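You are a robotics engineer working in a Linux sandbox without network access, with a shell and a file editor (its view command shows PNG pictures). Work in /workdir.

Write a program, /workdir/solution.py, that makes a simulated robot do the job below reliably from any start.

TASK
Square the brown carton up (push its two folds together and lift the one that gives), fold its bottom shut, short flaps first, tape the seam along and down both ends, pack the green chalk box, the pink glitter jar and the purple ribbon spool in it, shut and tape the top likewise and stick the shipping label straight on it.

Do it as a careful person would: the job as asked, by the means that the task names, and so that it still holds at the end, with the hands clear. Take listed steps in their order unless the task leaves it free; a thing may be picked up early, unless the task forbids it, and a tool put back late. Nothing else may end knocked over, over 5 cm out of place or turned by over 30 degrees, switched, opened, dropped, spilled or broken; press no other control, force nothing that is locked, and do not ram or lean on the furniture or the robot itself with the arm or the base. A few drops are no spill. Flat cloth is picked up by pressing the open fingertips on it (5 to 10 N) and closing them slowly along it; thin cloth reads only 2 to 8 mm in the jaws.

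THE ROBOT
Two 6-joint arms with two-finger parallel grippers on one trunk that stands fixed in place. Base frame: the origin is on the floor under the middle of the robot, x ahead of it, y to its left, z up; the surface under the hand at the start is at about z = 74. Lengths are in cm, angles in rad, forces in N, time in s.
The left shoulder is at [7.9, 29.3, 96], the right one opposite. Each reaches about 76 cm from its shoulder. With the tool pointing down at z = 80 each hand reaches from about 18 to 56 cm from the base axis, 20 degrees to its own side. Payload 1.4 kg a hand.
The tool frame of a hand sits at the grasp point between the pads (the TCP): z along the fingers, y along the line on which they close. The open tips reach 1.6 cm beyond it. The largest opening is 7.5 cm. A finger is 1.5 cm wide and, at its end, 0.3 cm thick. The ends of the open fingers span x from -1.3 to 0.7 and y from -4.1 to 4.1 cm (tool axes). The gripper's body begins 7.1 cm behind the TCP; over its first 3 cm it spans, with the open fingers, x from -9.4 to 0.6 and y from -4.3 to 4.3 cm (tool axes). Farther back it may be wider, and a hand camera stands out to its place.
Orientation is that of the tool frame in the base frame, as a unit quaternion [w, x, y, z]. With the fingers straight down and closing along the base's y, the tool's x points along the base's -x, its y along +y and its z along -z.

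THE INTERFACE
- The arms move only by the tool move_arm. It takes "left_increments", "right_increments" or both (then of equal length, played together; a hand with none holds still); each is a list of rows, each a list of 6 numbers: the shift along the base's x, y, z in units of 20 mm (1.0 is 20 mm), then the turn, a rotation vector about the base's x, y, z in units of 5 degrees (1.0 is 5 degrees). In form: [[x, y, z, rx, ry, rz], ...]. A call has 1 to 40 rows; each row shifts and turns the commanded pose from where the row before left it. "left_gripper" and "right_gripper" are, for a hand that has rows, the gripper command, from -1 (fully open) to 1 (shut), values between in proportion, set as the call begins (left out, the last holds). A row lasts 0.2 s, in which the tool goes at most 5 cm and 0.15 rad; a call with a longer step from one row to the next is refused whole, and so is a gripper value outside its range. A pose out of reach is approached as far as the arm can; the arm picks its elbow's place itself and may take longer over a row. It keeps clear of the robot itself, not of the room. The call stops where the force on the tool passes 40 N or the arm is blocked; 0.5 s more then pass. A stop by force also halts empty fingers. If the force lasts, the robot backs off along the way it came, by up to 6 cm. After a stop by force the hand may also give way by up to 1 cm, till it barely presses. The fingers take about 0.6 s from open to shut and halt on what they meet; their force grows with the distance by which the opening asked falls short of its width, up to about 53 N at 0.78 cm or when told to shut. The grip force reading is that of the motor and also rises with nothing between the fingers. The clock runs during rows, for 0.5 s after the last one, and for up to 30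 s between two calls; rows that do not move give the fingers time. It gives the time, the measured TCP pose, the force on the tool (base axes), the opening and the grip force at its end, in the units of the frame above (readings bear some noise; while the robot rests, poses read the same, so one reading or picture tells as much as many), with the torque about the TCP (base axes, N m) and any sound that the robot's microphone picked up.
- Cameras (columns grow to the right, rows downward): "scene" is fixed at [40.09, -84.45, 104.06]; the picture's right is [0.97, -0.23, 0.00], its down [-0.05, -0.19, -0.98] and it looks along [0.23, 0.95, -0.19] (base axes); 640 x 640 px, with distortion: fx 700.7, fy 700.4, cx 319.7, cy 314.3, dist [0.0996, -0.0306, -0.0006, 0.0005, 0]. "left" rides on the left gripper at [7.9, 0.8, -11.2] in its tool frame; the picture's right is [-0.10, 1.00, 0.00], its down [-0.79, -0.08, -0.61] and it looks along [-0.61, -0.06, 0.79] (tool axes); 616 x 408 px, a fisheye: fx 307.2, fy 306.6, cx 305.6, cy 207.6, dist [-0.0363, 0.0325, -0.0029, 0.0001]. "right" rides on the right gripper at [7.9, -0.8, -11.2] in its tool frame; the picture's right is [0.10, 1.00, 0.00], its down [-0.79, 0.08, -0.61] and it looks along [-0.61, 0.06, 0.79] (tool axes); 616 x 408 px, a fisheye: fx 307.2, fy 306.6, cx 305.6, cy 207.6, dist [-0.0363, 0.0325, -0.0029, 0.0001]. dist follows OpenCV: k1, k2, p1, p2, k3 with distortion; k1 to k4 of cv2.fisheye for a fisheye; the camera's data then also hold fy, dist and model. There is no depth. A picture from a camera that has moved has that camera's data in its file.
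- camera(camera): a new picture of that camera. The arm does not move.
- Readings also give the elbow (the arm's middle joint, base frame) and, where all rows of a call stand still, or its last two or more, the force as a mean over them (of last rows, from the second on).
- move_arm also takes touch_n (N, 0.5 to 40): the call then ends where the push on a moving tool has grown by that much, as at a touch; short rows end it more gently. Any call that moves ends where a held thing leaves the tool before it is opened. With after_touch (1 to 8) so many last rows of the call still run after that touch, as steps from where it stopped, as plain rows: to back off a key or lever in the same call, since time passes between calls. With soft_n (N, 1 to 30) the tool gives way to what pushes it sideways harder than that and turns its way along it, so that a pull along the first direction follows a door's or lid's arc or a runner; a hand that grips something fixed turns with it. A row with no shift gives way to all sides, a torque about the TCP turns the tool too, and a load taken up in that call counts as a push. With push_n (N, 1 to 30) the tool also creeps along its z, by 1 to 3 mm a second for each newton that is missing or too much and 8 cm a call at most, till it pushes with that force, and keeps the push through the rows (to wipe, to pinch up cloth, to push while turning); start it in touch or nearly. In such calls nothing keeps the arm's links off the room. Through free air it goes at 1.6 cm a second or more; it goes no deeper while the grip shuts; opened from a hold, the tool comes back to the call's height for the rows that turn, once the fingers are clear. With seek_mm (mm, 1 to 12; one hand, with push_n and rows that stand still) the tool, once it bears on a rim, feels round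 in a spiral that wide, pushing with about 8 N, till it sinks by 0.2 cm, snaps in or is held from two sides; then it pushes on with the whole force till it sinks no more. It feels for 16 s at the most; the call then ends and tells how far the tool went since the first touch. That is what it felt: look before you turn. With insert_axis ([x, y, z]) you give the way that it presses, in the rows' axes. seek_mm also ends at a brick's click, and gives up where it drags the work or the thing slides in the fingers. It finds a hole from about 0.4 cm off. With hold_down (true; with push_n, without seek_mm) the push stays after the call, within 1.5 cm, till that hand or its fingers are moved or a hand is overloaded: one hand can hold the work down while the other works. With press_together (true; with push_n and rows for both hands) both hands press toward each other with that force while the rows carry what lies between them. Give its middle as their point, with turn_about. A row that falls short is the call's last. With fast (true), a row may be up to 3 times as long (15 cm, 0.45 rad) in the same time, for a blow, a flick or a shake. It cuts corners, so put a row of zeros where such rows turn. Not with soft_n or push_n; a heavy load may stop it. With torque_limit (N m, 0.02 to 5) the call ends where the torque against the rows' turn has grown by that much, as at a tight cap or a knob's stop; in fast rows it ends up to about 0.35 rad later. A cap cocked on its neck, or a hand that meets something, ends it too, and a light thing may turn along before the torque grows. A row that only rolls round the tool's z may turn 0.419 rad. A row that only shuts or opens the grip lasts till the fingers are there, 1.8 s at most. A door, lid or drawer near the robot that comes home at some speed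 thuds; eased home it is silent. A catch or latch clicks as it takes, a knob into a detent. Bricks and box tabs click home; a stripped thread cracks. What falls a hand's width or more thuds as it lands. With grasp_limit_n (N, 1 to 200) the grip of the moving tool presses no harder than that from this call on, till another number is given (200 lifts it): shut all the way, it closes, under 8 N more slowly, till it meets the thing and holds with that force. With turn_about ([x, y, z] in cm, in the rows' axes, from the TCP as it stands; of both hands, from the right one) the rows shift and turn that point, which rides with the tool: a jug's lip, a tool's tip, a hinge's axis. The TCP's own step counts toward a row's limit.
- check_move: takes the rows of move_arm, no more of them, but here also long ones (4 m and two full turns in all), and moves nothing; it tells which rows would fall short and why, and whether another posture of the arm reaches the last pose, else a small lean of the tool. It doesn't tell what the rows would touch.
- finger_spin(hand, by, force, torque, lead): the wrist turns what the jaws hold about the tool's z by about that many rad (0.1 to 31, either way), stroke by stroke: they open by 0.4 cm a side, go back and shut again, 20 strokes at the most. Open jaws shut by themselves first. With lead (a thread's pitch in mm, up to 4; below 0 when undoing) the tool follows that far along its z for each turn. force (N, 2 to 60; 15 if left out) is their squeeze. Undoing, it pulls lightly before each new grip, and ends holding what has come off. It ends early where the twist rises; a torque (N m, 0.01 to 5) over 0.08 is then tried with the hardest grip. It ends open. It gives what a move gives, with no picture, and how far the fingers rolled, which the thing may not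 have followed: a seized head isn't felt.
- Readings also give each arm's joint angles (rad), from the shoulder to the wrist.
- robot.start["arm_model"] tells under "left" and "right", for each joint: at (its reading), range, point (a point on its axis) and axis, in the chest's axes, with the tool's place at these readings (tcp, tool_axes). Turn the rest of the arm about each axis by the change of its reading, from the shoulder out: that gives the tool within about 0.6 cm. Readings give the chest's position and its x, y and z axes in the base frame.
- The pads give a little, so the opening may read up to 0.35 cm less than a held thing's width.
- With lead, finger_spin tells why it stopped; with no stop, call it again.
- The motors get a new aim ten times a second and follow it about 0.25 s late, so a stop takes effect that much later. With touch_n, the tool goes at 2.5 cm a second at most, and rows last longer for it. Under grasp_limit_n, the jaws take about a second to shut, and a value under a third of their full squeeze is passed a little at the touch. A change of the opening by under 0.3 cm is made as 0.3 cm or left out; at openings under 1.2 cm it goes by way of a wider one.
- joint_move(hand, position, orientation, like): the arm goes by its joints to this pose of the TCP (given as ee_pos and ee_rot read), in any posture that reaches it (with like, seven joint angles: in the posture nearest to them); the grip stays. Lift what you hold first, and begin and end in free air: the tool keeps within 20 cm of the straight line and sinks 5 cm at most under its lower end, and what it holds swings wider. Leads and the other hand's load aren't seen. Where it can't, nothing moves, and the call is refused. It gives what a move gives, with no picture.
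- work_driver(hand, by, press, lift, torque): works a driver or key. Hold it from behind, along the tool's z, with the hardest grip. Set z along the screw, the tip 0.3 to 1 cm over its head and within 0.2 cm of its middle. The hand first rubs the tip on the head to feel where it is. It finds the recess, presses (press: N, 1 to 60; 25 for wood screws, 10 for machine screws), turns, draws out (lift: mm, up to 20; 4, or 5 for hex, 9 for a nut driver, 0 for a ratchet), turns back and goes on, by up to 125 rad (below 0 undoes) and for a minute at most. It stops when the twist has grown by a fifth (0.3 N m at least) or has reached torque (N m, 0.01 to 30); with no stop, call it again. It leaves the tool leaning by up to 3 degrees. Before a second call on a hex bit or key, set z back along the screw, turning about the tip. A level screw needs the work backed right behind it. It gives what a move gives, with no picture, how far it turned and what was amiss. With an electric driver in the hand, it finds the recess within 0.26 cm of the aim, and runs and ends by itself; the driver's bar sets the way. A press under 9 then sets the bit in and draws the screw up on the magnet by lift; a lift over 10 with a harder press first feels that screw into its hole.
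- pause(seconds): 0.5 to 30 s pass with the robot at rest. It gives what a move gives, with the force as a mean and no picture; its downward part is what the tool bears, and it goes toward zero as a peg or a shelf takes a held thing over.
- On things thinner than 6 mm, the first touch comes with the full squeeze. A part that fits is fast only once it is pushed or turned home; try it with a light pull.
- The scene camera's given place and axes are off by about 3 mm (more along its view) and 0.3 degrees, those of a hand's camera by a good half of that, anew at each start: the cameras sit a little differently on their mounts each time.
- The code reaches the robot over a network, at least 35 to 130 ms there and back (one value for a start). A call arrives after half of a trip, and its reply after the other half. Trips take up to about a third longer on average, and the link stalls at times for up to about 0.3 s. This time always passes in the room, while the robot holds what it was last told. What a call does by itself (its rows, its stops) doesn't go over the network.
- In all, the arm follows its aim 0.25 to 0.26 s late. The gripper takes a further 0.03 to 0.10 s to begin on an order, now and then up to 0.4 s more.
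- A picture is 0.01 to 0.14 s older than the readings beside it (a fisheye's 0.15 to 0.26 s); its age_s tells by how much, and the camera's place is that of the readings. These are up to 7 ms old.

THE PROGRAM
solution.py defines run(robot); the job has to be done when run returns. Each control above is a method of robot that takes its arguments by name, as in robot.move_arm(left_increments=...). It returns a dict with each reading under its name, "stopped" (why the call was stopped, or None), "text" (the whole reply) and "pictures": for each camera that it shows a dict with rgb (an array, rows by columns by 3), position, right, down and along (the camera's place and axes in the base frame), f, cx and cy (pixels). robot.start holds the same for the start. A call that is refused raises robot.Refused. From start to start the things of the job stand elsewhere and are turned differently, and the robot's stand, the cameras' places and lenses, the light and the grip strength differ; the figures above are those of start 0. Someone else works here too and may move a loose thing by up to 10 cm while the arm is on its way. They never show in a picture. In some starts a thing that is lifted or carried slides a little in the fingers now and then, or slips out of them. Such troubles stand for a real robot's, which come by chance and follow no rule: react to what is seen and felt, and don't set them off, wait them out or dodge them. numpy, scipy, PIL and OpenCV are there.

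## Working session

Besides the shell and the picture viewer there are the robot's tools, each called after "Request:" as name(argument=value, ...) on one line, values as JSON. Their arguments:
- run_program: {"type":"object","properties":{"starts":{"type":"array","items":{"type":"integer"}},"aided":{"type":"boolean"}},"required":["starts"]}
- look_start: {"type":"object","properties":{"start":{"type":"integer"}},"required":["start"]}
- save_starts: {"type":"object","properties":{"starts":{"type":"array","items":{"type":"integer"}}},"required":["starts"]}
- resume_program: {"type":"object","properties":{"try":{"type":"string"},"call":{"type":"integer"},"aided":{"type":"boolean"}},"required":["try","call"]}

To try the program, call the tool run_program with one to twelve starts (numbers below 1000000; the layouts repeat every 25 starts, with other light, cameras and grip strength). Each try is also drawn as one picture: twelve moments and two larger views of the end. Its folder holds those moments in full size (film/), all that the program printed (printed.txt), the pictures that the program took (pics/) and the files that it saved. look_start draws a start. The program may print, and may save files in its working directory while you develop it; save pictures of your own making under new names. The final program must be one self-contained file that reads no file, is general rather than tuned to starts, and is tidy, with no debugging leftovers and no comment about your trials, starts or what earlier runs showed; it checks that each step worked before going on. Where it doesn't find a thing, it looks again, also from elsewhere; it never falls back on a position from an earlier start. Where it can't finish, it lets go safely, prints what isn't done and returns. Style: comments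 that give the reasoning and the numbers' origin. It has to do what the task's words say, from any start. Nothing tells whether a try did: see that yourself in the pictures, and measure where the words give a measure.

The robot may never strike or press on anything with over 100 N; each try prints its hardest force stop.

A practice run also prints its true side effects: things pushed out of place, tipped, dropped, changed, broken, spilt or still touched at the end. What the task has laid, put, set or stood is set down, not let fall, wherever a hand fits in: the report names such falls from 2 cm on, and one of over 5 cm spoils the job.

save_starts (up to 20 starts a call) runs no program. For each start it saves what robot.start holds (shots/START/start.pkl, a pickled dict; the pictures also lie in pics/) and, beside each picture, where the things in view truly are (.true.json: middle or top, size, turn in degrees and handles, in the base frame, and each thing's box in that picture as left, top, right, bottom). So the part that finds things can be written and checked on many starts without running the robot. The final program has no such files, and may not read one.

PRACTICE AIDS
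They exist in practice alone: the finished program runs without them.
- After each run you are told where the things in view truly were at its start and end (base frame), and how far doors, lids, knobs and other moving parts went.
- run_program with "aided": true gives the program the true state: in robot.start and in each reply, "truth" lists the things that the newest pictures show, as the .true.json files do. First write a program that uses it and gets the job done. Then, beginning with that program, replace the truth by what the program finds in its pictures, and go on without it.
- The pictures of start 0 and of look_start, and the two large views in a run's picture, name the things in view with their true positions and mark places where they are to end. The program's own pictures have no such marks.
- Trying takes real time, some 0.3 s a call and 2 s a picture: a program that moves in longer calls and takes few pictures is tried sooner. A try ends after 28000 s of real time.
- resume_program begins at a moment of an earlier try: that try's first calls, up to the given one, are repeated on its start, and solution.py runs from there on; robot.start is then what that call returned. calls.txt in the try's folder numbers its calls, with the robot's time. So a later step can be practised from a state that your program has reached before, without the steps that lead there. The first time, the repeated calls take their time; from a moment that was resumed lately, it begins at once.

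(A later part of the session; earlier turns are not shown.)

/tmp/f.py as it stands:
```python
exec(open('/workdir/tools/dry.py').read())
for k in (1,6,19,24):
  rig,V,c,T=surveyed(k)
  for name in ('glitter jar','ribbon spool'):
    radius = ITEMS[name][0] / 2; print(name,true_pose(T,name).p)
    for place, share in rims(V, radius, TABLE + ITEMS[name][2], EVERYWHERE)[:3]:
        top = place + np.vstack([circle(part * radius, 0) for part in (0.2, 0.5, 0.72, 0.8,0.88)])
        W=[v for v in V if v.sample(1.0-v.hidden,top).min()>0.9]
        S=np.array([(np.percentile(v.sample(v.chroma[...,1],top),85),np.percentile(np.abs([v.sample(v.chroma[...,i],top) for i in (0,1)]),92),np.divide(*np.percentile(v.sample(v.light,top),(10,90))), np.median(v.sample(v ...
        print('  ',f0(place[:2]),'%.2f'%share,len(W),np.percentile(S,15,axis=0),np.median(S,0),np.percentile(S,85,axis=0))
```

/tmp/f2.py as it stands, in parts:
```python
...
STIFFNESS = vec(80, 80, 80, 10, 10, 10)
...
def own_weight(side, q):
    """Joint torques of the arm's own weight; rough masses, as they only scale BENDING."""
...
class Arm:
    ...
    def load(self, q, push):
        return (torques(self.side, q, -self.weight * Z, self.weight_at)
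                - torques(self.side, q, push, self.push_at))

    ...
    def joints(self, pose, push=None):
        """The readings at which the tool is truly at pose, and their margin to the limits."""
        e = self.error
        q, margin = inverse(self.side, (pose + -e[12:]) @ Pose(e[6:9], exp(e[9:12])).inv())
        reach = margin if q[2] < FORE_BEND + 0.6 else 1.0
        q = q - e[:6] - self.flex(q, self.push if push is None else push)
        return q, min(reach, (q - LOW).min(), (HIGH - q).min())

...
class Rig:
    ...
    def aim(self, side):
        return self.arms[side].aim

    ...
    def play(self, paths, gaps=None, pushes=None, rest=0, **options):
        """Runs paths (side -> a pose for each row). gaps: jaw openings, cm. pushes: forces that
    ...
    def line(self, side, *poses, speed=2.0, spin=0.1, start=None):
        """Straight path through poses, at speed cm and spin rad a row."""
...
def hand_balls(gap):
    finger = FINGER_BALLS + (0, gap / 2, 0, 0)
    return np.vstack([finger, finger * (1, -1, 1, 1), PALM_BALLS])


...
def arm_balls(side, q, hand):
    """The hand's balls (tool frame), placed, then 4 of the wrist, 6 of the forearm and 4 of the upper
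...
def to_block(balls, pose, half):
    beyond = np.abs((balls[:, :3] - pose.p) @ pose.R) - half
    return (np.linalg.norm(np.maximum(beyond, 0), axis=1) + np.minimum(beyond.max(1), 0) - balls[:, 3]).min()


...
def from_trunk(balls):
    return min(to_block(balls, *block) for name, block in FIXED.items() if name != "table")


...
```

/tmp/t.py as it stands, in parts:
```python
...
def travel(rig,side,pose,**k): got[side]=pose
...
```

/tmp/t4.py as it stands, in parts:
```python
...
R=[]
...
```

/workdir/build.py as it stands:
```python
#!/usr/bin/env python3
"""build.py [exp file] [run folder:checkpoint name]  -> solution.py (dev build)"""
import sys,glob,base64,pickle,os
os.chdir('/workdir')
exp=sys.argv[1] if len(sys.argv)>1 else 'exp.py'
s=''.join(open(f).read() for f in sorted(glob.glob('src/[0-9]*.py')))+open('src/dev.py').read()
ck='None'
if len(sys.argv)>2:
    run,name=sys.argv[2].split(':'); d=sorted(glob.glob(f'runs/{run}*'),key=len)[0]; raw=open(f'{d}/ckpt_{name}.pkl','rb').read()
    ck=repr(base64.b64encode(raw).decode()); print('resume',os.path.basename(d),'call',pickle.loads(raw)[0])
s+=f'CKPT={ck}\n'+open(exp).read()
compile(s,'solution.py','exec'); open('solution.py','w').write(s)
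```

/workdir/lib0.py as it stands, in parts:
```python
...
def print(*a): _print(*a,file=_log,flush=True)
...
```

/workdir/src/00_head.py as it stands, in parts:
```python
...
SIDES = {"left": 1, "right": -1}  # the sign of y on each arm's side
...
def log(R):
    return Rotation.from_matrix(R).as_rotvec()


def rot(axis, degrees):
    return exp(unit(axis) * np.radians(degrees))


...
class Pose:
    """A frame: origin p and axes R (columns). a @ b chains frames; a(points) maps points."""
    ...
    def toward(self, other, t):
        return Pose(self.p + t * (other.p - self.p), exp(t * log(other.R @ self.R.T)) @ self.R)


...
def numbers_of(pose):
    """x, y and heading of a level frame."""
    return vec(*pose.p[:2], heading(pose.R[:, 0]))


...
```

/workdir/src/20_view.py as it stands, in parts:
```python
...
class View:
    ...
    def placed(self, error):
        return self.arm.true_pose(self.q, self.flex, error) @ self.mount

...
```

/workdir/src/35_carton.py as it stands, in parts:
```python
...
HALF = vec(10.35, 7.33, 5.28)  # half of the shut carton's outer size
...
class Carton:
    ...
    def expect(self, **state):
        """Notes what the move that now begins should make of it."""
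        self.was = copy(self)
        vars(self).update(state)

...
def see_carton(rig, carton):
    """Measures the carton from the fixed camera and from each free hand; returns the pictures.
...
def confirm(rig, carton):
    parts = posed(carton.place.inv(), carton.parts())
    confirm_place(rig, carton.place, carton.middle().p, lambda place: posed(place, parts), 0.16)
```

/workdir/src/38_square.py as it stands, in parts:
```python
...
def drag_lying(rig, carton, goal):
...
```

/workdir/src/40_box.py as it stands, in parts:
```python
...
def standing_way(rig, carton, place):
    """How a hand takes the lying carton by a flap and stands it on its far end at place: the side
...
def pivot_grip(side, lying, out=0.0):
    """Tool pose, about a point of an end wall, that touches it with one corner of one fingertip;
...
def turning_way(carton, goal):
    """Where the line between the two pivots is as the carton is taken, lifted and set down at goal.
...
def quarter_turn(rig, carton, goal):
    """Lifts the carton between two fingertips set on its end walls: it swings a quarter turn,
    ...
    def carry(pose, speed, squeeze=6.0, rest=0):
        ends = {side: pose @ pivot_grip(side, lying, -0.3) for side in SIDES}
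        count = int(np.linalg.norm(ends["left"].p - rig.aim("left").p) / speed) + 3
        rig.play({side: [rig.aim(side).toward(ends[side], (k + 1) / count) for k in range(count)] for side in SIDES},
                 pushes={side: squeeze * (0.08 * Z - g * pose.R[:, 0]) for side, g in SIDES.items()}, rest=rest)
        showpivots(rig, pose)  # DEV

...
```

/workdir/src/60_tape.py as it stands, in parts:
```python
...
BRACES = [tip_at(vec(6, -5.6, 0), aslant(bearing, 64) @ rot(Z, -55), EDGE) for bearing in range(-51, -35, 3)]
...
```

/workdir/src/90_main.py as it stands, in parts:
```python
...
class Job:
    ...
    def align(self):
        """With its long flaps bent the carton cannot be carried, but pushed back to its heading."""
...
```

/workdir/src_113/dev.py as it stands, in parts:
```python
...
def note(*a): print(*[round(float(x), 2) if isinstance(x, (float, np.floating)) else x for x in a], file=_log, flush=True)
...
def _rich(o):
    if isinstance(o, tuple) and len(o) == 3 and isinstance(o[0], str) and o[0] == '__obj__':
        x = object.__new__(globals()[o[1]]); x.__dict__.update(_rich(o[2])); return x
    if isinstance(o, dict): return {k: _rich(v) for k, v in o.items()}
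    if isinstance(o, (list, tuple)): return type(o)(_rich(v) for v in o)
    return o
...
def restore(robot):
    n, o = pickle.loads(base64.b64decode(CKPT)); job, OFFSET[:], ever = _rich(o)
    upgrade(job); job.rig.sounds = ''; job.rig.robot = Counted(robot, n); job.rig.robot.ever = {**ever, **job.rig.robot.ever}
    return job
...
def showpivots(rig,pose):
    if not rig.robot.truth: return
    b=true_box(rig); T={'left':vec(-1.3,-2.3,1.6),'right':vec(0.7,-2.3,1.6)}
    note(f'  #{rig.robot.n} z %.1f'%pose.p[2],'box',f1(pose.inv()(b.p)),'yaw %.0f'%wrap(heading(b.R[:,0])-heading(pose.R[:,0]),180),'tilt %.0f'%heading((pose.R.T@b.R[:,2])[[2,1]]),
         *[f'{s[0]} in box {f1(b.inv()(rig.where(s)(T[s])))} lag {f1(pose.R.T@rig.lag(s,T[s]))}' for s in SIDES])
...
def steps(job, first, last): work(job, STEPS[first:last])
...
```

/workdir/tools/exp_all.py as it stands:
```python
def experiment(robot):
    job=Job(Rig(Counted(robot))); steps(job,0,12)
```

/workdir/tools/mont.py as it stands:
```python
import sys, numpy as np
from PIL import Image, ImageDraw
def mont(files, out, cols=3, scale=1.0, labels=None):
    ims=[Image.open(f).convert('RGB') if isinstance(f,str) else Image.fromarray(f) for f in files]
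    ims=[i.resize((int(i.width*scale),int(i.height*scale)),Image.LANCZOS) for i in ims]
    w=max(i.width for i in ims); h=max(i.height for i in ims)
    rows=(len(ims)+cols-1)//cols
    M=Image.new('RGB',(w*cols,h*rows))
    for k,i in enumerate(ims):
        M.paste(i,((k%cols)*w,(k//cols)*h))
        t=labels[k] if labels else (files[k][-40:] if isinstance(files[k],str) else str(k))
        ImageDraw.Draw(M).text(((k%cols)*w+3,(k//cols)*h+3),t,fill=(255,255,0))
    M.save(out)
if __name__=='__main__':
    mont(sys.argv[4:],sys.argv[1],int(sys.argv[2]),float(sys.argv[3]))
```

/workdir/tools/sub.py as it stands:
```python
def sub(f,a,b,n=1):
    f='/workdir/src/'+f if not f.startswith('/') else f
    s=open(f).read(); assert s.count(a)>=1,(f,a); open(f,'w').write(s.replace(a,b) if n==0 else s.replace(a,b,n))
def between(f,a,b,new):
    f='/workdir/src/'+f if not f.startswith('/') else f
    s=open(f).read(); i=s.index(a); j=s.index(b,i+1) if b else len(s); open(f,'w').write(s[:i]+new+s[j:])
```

```bash
cd /workdir; cat > /tmp/t3.py <<'E'
exec(open('/workdir/tools/dev.py').read())
np.set_printoptions(precision=1,suppress=True)
for side,g in SIDES.items():
  for lying in (False,True):
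    B=placed(pivot_grip(side,lying),hand_balls(4)); d=g*B[:,0]-HALF[0]-B[:,3]
    print(side,lying,'fingers',d[:10],d[10:20],'palm',d[20:].min())
job,off,ever=_rich(pickle.load(open('/workdir/runs/115_start211/ckpt_6.pkl','rb'))[1]); rig=job.rig
goal=job.works[0]@Pose(-3*Y); first,high,over,last=turning_way(job.carton,goal)
for t in np.linspace(0,1,8):
    P=high.toward(over,t)@pivot_grip('left',False,-0.3); arm=rig.arms['left']; push=6*(0.08*Z-over.R[:,0])
    q=arm.joints(P,push)[0]; qc=q-arm.load(q,push)/STIFFNESS
    print('%.2f'%t,q.round(2).tolist(),'trunk %.1f %.1f'%(from_trunk(arm_balls('left',q,hand_balls(4))[:-8]),from_trunk(arm_balls('left',qc,hand_balls(4))[:-8])),{n:round(float(to_block(arm_balls('left',q,hand_balls(4)),*b)),1) for n,b in rig.room.items() if n!='carton'}, (own_weight('left',q)).round(2)[3])
E
python3 /tmp/t3.py; grep -h "STOP.*blocked" runs/*/log.txt | sed 's/.*row [0-9]* //' | cut -c1-70 | sort | uniq -c
```

```text
left False fingers [0.6 0.2 1.3 0.7 2.4 1.5 4.3 3.1 2.5 2.1] [1.7 1.3 2.5 1.9 3.8 2.9 6.  4.7 4.2 3.8] palm 3.1450091994886216
left True fingers [1.7 1.3 2.5 1.9 3.8 2.9 6.  4.7 4.2 3.8] [0.6 0.2 1.3 0.7 2.4 1.5 4.3 3.1 2.5 2.1] palm 3.1450091994886233
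right False fingers [ 2.2  3.   2.6  3.7  3.3  5.1  4.2  6.1  8.4 10.7] [0.2 1.  0.4 1.5 0.7 2.5 1.2 3.1 5.4 7.7] palm -3.2309633122569554
right True fingers [ 2.2  3.   2.6  3.7  3.3  5.1  4.2  6.1  8.4 10.7] [0.2 1.  0.4 1.5 0.7 2.5 1.2 3.1 5.4 7.7] palm -3.2309633122569554
0.00 [1.15, 0.36, 2.04, -0.38, 1.93, -0.32] trunk 8.9 10.3 {'leaflet': 48.0, 'feeder': 25.6, 'label': 25.8, 'ribbon spool': 31.9, 'glitter jar': 24.5, 'chalk box': 23.9, 'gun': 50.0} 1.3
0.14 [1.13, 0.35, 2.06, -0.4, 1.9, -0.33] trunk 9.7 11.0 {'leaflet': 47.4, 'feeder': 24.8, 'label': 24.9, 'ribbon spool': 31.0, 'glitter jar': 23.6, 'chalk box': 23.0, 'gun': 50.6} 1.31
0.29 [1.1, 0.34, 2.08, -0.41, 1.88, -0.35] trunk 10.4 11.8 {'leaflet': 46.8, 'feeder': 24.0, 'label': 24.0, 'ribbon spool': 30.1, 'glitter jar': 22.7, 'chalk box': 22.2, 'gun': 51.1} 1.31
0.43 [1.08, 0.33, 2.09, -0.42, 1.86, -0.36] trunk 11.2 12.6 {'leaflet': 46.2, 'feeder': 23.2, 'label': 23.1, 'ribbon spool': 29.2, 'glitter jar': 21.9, 'chalk box': 21.4, 'gun': 51.7} 1.32
0.57 [1.05, 0.32, 2.11, -0.42, 1.84, -0.38] trunk 11.9 13.3 {'leaflet': 45.6, 'feeder': 22.5, 'label': 22.3, 'ribbon spool': 28.3, 'glitter jar': 21.1, 'chalk box': 20.6, 'gun': 52.3} 1.32
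0.71 [1.02, 0.31, 2.12, -0.43, 1.81, -0.39] trunk 12.7 13.5 {'leaflet': 45.1, 'feeder': 21.8, 'label': 21.5, 'ribbon spool': 27.4, 'glitter jar': 20.3, 'chalk box': 19.8, 'gun': 52.9} 1.33
0.86 [1.0, 0.3, 2.13, -0.44, 1.79, -0.41] trunk 13.0 13.7 {'leaflet': 44.6, 'feeder': 21.1, 'label': 20.6, 'ribbon spool': 26.5, 'glitter jar': 19.5, 'chalk box': 19.0, 'gun': 53.4} 1.33
1.00 [0.97, 0.3, 2.14, -0.45, 1.76, -0.42] trunk 13.2 13.9 {'leaflet': 44.1, 'feeder': 20.4, 'label': 19.9, 'ribbon spool': 25.7, 'glitter jar': 18.8, 'chalk box': 18.3, 'gun': 54.0} 1.34
      3 (left hand): the arm was blocked (forearm on the robot's body); the co
     31 (left hand): the arm was blocked (hand on something outside); the comm
      4 (left hand): the arm was blocked; the commanded pose is now the measur
      6 (right hand): the arm was blocked (hand on something outside); the com
      2 (right hand): the arm was blocked; the commanded pose is now the measu
```

```bash
cd /workdir; cat > /tmp/t4.py <<'E'
import glob,re,collections,numpy as np
D=collections.defaultdict(list)
for f in glob.glob('/workdir/runs/*/log.txt'):
    for l in open(f):
        m=re.match(r'\s+ERR (\d+) (\w+) \[(.*)\] (\w+)',l)
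        if m: D[m.group(2),m.group(4)].append([float(x) for x in m.group(3).split(',')])
np.set_printoptions(precision=3,suppress=True)
for k,v in sorted(D.items()): v=np.array(v); print(k,len(v),'min',v.min(0),'max',v.max(0))
E
python3 /tmp/t4.py
```

```text
('left', 'arc') 40 min [ 0.043 -0.018 -0.048 -0.175] max [ 0.108  0.005 -0.012 -0.125]
('left', 'back_off') 2 min [ 0.01  -0.01  -0.183  0.062] max [ 0.011  0.03  -0.13   0.089]
('left', 'both') 3 min [ 0.082 -0.005 -0.043 -0.156] max [ 0.087 -0.    -0.034 -0.136]
('left', 'carry') 47 min [-0.02  -0.043 -0.052 -0.151] max [ 0.01   0.044 -0.005 -0.125]
('left', 'crease_long') 7 min [-0.029  0.032  0.027  0.128] max [0.011 0.09  0.039 0.229]
('left', 'experiment') 3 min [ 0.004  0.061 -0.166  0.066] max [ 0.004  0.08  -0.125  0.085]
('left', 'fold_short') 49 min [-0.014  0.033 -0.059 -0.129] max [0.003 0.122 0.086 0.19 ]
('left', 'fold_v') 1 min [-0.026  0.138  0.104  0.134] max [-0.026  0.138  0.104  0.134]
('left', 'grip') 1 min [ 0.001  0.082 -0.135  0.039] max [ 0.001  0.082 -0.135  0.039]
('left', 'hold_shut') 8 min [-0.011  0.082 -0.008  0.043] max [0.002 0.143 0.039 0.136]
('left', 'lay_label') 3 min [-0.008  0.047 -0.143  0.057] max [ 0.002  0.075 -0.125  0.074]
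('left', 'roll') 296 min [-0.013  0.068 -0.045 -0.023] max [0.014 0.143 0.079 0.209]
('left', 'shift') 2 min [-0.003  0.05  -0.177  0.088] max [ 0.007  0.103 -0.136  0.115]
('left', 'square_up') 22 min [ 0.059 -0.01  -0.048 -0.171] max [ 0.111  0.019 -0.007 -0.126]
('left', 'stepped') 2 min [-0.001 -0.001  0.127 -0.002] max [-0.    -0.001  0.131  0.005]
('left', 'tape_seam') 6 min [-0.009  0.092  0.004  0.125] max [0.003 0.107 0.037 0.184]
('left', 'travel') 10 min [-0.01  -0.175 -0.185 -0.127] max [0.077 0.106 0.028 0.193]
('right', 'arc') 89 min [ 0.053 -0.04  -0.004  0.126] max [0.097 0.027 0.051 0.183]
('right', 'back_off') 2 min [-0.004 -0.049 -0.129 -0.066] max [-0.003  0.044  0.126 -0.02 ]
('right', 'both') 14 min [-0.004  0.013 -0.212 -0.081] max [0.091 0.209 0.114 0.221]
('right', 'carry') 5 min [ 0.013 -0.106 -0.212 -0.264] max [0.038 0.099 0.205 0.137]
('right', 'catch_up') 6 min [-0.005  0.023 -0.156 -0.039] max [ 0.004  0.065 -0.072  0.146]
('right', 'experiment') 42 min [-0.001  0.059 -0.442  0.093] max [0.009 0.204 0.107 0.258]
('right', 'fold_short') 11 min [-0.023 -0.06   0.    -0.173] max [0.006 0.069 0.108 0.161]
('right', 'grip') 1 min [-0.007  0.222 -0.021  0.092] max [-0.007  0.222 -0.021  0.092]
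('right', 'move') 8 min [-0.019 -0.004 -0.167  0.104] max [ 0.027  0.124 -0.03   0.255]
('right', 'roll') 29 min [-0.023 -0.065 -0.054 -0.186] max [0.042 0.077 0.012 0.159]
('right', 'settle') 28 min [-0.014 -0.081 -0.236 -0.212] max [0.061 0.22  0.19  0.22 ]
('right', 'square_up') 22 min [0.074 0.029 0.03  0.126] max [0.088 0.069 0.07  0.159]
('right', 'stand_up') 1 min [ 0.007  0.043  0.028 -0.129] max [ 0.007  0.043  0.028 -0.129]
('right', 'stepped') 3 min [-0.     0.01  -0.095  0.129] max [-0.     0.048 -0.077  0.164]
('right', 'take_gun') 5 min [-0.013  0.104 -0.349  0.004] max [ 0.008  0.217 -0.     0.266]
('right', 'tape_seam') 2 min [ 0.008 -0.016 -0.005 -0.133] max [ 0.009 -0.012 -0.002 -0.127]
('right', 'travel') 21 min [-0.012 -0.355 -0.212 -0.272] max [0.108 0.119 0.166 0.176]
('right', 'try_step') 7 min [-0.002 -0.04  -0.537 -0.129] max [0.026 0.126 0.052 0.1  ]
```

```bash
cd /workdir; cat > /tmp/e.py <<'E'
exec(open('/workdir/tools/sub.py').read())
between('40_box.py','    def carry(pose, speed, squeeze=6.0, rest=0):','    rig.play({side: rig.line(side, last @ pivot_grip','''    def carry(*legs, squeeze, rest=0):
        paths = {side: [rig.aim(side)] for side in SIDES}
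        for pose, speed in legs:
            ends = {side: pose @ pivot_grip(side, lying, -0.3) for side in SIDES}
            count = int(np.linalg.norm(ends["left"].p - paths["left"][-1].p) / speed) + 3
            for side, path in paths.items():
                path += [path[-1].toward(ends[side], (k + 1) / count) for k in range(count)]
        rig.play({side: path[1:] for side, path in paths.items()}, rest=rest,
                 pushes={side: squeeze * (0.08 * Z - g * pose.R[:, 0]) for side, g in SIDES.items()})
        showpivots(rig, pose)  # DEV

    for side in SIDES:
        travel(rig, side, first @ pivot_grip(side, lying, 3), gap=4.0)
    confirm(rig, carton)
    carry((first, 0.5), squeeze=0)
    carry((first, 0.5), squeeze=6)
    carton.expect(place=goal, lying=not lying, flaps=np.zeros(4), taped=False, sealed=True)
    carry((high, 0.4), squeeze=6, rest=4)
    # At 6 N the left wrist is near its limit. The swing is over, so the squeeze can ease off.
    carry((over, 0.8), (last, 0.4), squeeze=4.5)
    carry((last, 0.5), squeeze=0)
''')
E
python3 /tmp/e.py; cat > exp.py <<'E'
def experiment(robot):
    job=restore(robot); rig,carton=job.rig,job.carton
    halfway=job.works[0]@Pose(-3*Y)
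    job.align(); quarter_turn(rig,carton,halfway); see_carton(rig,carton)
    for goal in (halfway@Pose(11*Y), halfway@Pose(11*Y,rot(Z,-25)), halfway@Pose(R=rot(Z,-25)), halfway, halfway@Pose(-8*X), halfway@Pose(-8*X,rot(Z,35))):
        note('GOAL',numbers_of(goal))
        drag_lying(rig,carton,goal); see_carton(rig,carton)
        note('   standing ways',[bool(standing_way(rig,carton,job.works[0].toward(job.packing,t))) for t in (0,.33,.67,1)])
    steps(job,6,7)
E
./build.py exp.py 115_start211:6
```

```text
resume 115_start211 call 350
```

Request:
resume_program(try="115_start211", call=350, aided=true)

```text
start 211: the program ran to its end; ended at 1051 s after 123 calls; force stops 0; side effects: none; picture: runs/126_start211/film.png
truly, at the start (base frame, cm): brown carton middle [51.3, -29.6, 74.2], turned -106.0 degrees; green chalk box middle [47.2, 1.6, 75.2], turned 97.0 degrees; brown carton inside top [47.0, -28.4, 81.3], turned -106.0 degrees; pink glitter jar middle [37.7, -6.1, 75.8], turned -144.0 degrees; purple ribbon spool middle [56.2, 16.0, 75.4], turned -109.0 degrees; shipping label middle [63.7, -2.5, 81.5], turned -122.0 degrees; brown carton left bottom flap middle [44.2, -24.4, 74.8], turned to 0.0 degrees (shut 90.0, open 0.0); brown carton front bottom flap middle [43.0, -27.2, 74.2], turned to 0.0 degrees (shut 90.0, open 0.0); brown carton back bottom flap middle [39.1, -40.6, 75.1], turned to 0.0 degrees (shut 90.0, open 0.0); brown carton left wall middle [52.2, -26.7, 74.8], turned to 2.0 degrees (shut 90.0, open 0.0); brown carton right bottom flap middle [38.7, -43.6, 74.4], turned to -0.0 degrees (shut 90.0, open 0.0); brown carton back wall middle [47.4, -43.0, 75.1], turned to 178.0 degrees (shut 90.0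, open 0.0); brown carton left top flap middle [60.1, -29.0, 74.8], turned to 0.0 degrees (shut 90.0, open 0.0); brown carton front top flap middle [59.6, -32.0, 74.2], turned to 0.0 degrees (shut 90.0, open 0.0); brown carton back top flap middle [55.7, -45.4, 75.1], turned to 0.0 degrees (shut 90.0, open 0.0); label feeder middle [66.5, -4.3, 77.7], turned -122.0 degrees
truly, at the end (base frame, cm): brown carton middle [52.4, -10.7, 79.2], turned -43.0 degrees; green chalk box middle [47.8, 15.9, 75.2], turned 82.0 degrees; brown carton inside top [47.5, -16.0, 74.8], turned -43.0 degrees; purple ribbon spool middle [56.2, 16.0, 75.4], turned -109.0 degrees; shipping label middle [63.7, -2.5, 81.5], turned -122.0 degrees; brown carton left top flap middle [40.1, -9.1, 87.5], turned to -0.0 degrees (shut 90.0, open 0.0); brown carton back top flap middle [42.8, -21.3, 87.9], turned to 0.4 degrees (shut 90.0, open 0.0); brown carton front top flap middle [52.5, -10.7, 87.9], turned to -0.8 degrees (shut 90.0, open 0.0); brown carton left wall middle [40.1, -9.2, 79.3], turned to 89.3 degrees (shut 90.0, open 0.0); brown carton back wall middle [42.8, -21.4, 79.3], turned to 90.7 degrees (shut 90.0, open 0.0); brown carton right top flap middle [55.1, -22.9, 87.5], turned to 0.0 degrees (shut 90.0, open 0.0); brown carton left bottom flap middle [42.7, -11.6, 74.6], turned to 89.7 degrees (shut 90.0, open 0.0); brown carton back bottom flap middle [45.2, -18.8, 74.2], turned to 89.7 degrees (shut 90.0, open 0.0); brown carton front bottom flap middle [50.0, -13.4, 74.2], turned to 90.1 degrees (shut 90.0, open 0.0); brown carton right wall middle [55.1, -23.0, 79.3], turned to 89.3 degrees (shut 90.0, open 0.0); brown carton right bottom flap middle [52.4, -20.6, 74.6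], turned to 89.7 degrees (shut 90.0, open 0.0)
truly, parts that move: brown carton left bottom flap turns from 90 (shut) to 0 (open) degrees: 0 at the start, 0 to 90 on the way, 89.7 at the end; brown carton front bottom flap turns from 90 (shut) to 0 (open) degrees: 0 at the start, 0 to 90.3 on the way, 90.1 at the end; brown carton back bottom flap turns from 90 (shut) to 0 (open) degrees: 0 at the start, 0 to 90.2 on the way, 89.7 at the end; brown carton left wall turns from 90 (shut) to 0 (open) degrees: 2 at the start, 2 to 89.3 on the way, 89.3 at the end; brown carton right bottom flap turns from 90 (shut) to 0 (open) degrees: -0 at the start, -0 to 90 on the way, 89.7 at the end; brown carton back wall turns from 90 (shut) to 0 (open) degrees: 178 at the start, 90.7 to 178 on the way, 90.7 at the end; brown carton left top flap turns from 90 (shut) to 0 (open) degrees: 0 at the start, 0 to 0 on the way, -0 at the end; brown carton front top flap turns from 90 (shut) to 0 (open) degrees: 0 at the start, -6 to 1.1 on the way, -0.8 at the end
The carton is packed, taped and labelled.
```

```bash
cd /workdir; cut -c1-190 runs/126_start211/log.txt | grep -v -E '^$|confirm|  stand [0-9]'
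```

```text
  #354 z 85.6 box 0.4 -4.4 0.5 yaw 1 tilt -180 l in box 11.2 -8.3 2.7 lag 0.2 0.2 -0.0 r in box -10.6 -4.7 1.0 lag -0.3 0.2 -0.5
  #355 z 85.6 box 0.4 -4.5 0.6 yaw 0 tilt 180 l in box 11.2 -8.1 2.8 lag 0.2 -0.2 -0.2 r in box -10.6 -4.7 1.1 lag -0.2 0.2 -0.5
  #356 z 91.8 box -0.4 -0.6 -6.1 yaw -1 tilt 89 l in box 11.3 -4.4 4.4 lag 0.3 -0.4 -1.1 r in box -10.6 -4.3 0.6 lag -0.2 -0.0 -0.4
  #357 z 85.5 box -0.0 -0.6 -4.2 yaw -2 tilt 90 l in box 11.1 -2.2 5.1 lag -0.0 0.2 0.1 r in box -10.5 -4.3 0.4 lag -0.4 0.1 0.2
  #358 z 85.5 box 0.0 -0.6 -4.2 yaw -2 tilt 90 l in box 11.2 -1.9 5.2 lag 0.1 0.4 -0.2 r in box -10.5 -3.9 0.5 lag -0.4 0.2 -0.3
  #364 SEE 48.7 -13.7 135.2 L sh -1 (0 0 0 0) q 0.95 | err 0.1 0.0 0.0 0 wall 89.3 B 90,-,90,90 T 0,0,1,0
GOAL [ 41.  -21.9 137. ]
  reach over ['right'] 0.99 ['0.1 -3.5 14.1']
  #379 SEE 41.1 -21.8 136.8 L sh -2 (0 0 0 0) q 0.90 | err 0.1 0.0 0.0 -0 wall 89.3 B 90,-,90,90 T 0,0,1,0
   standing ways [True, True, True, False]
GOAL [ 41.  -21.9 112. ]
  reach over ['left', 'right'] 1.41 ['8.5 0.0 14.1', '-8.5 0.0 14.1']
  #395 SEE 41.3 -21.8 114.5 L sh -1 (0 0 0 0) q 0.92 | err -0.0 0.1 0.0 -0 wall 89.3 B -,-,90,90 T 0,0,1,0
   standing ways [True, True, True, False]
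GOAL [ 48.5 -13.8 112. ]
  reach over ['right'] 1.13 ['-1.4 3.2 14.1']
  #410 SEE 49.2 -13.8 114.7 L sh -1 (0 0 0 0) q 0.96 | err 0.1 0.1 0.0 -0 wall 89.3 B -,-,90,90 T 0,0,1,0
   standing ways [True, True, True, True]
GOAL [ 48.5 -13.8 137. ]
  reach over ['left', 'right'] 1.41 ['8.5 0.0 14.1', '-8.5 0.0 14.1']
  !! margin 420 right -0.01 [ 0.2  1.1  0.2  1.5  1.6 -0.1]
  catch up 424 right False [ 0.1 -0.3 -0.7] [-0.   0.2 -0.1]
  #427 SEE 48.9 -13.8 134.7 L sh -0 (0 0 0 0) q 0.96 | err 0.1 0.1 0.0 -0 wall 89.3 B -,-,90,- T 0,0,1,0
   standing ways [True, True, True, False]
GOAL [ 54.4 -19.3 137. ]
  reach over ['right'] 1.13 ['3.5 0.0 14.1']
  !! margin 436 right -0.23 [ 0.3  1.1  0.2  1.7  1.6 -1.5]
  !! margin 439 right -0.13 [ 0.3  1.   0.4  1.6  1.5 -1.5]
  #442 SEE 54.1 -19.6 133.1 L sh -1 (0 0 0 0) q 0.97 | err 0.1 0.1 0.0 1 wall 89.3 B 90,-,90,90 T 0,0,1,0
   standing ways [True, True, True, False]
GOAL [ 54.4 -19.3 172. ]
  reach over ['left', 'right'] 1.26 ['8.5 0.0 14.1', '-8.5 0.0 14.1']
  #458 SEE 54.3 -20.0 132.7 L sh -1 (0 0 0 5) q 0.97 | err 0.1 0.1 0.0 1 wall 89.3 B -,-,90,- T 0,0,1,0
   standing ways [True, True, True, False]
#463 shut r tip 49.9 -25.5 91.0 lag 0.2 0.1 0.8 (1 -1 0) F (0 -1 -3) g 0.25
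  #473 SEE 46.6 -15.7 137.1 S sh 0 (0 0 0 0) q 0.95 | err 0.2 0.1 0.0 0 wall 89.3 B 90,90,90,90 T 0,0,-1,0
CKPT 7 473 1050.7
===== 7 pack it
```

```bash
cd /workdir; grep -E "^(44[2-9]|45[0-8]) " runs/126_start211/calls.txt | tr '\n' ';'; ls runs/126_start211/film runs/126_start211/pics | tr '\n' ' ' | cut -c1-2500
```

```text
442 968.7 s camera;443 978.4 s move_arm;444 981.7 s move_arm;445 989.0 s move_arm;446 992.9 s move_arm;447 993.0 s camera;448 995.0 s move_arm;449 996.3 s move_arm;450 999.7 s move_arm;451 1001.0 s move_arm;452 1002.0 s move_arm;453 1003.5 s move_arm;454 1005.5 s move_arm;455 1005.6 s camera;456 1008.2 s move_arm;457 1008.3 s camera;458 1008.5 s camera;runs/126_start211/film: 00_748s.png 01_757s.png 02_783s.png 03_818s.png 04_857s.png 05_873s.png 06_916s.png 07_932s.png 08_969s.png 09_1008s.png 10_1026s.png 11_1051s.png  runs/126_start211/pics: 397_scene.json 397_scene.png 400_scene.json 400_scene.png 408_left.json 408_left.png 410_right.json 410_right.png 411_scene.json 411_scene.png 415_scene.json 415_scene.png 423_left.json 423_left.png 425_right.json 425_right.png 426_scene.json 426_scene.png 431_scene.json 431_scene.png 439_left.json 439_left.png 441_right.json 441_right.png 442_scene.json 442_scene.png 446_scene.json 446_scene.png 454_left.json 454_left.png 456_right.json 456_right.png 457_scene.json 457_scene.png 462_scene.json 462_scene.png 470_left.json 470_left.png 473_right.json 473_right.png 474_scene.json 474_scene.png 478_scene.json 478_scene.png 486_left.json 486_left.png 488_right.json 488_right.png 489_scene.json 489_scene.png 494_scene.json 494_scene.png 502_left.json 502_left.png 504_right.json 504_right.png 505_scene.json 505_scene.png 508_scene.json 508_scene.png 517_left.json 517_left.png 519_right.json 519_right.png 520_scene.json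 520_scene.png 
```

```bash
cd /workdir; rm -f view/a.png; P=runs/126_start211/pics; python3 tools/mont.py view/a.png 3 0.6 $P/489_scene.png $P/494_scene.png $P/505_scene.png
```

```text
(no output)
```

View /workdir/view/a.png

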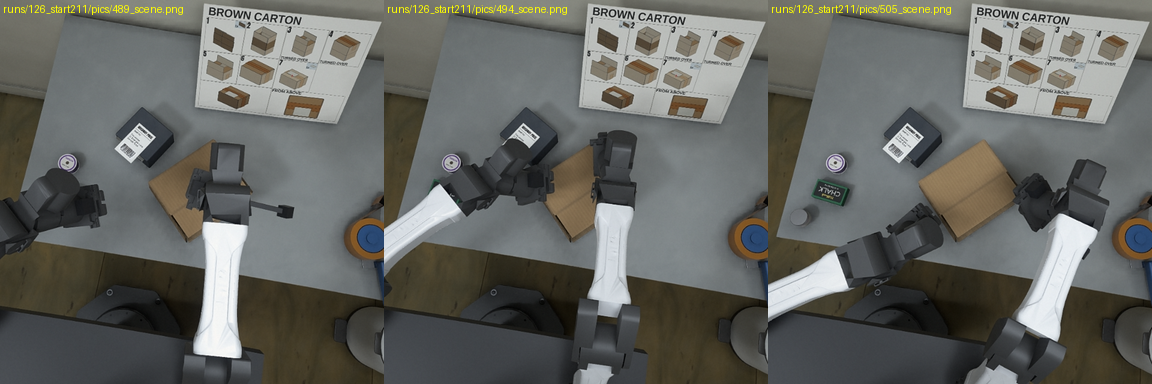

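```bash
cd /workdir
./final.py /tmp/f.py; cp tools/exp_all.py exp.py; ./build.py
```

```text
undefined set()
unused set()
attrs never read set()
2776 lines; 0 over 120
```

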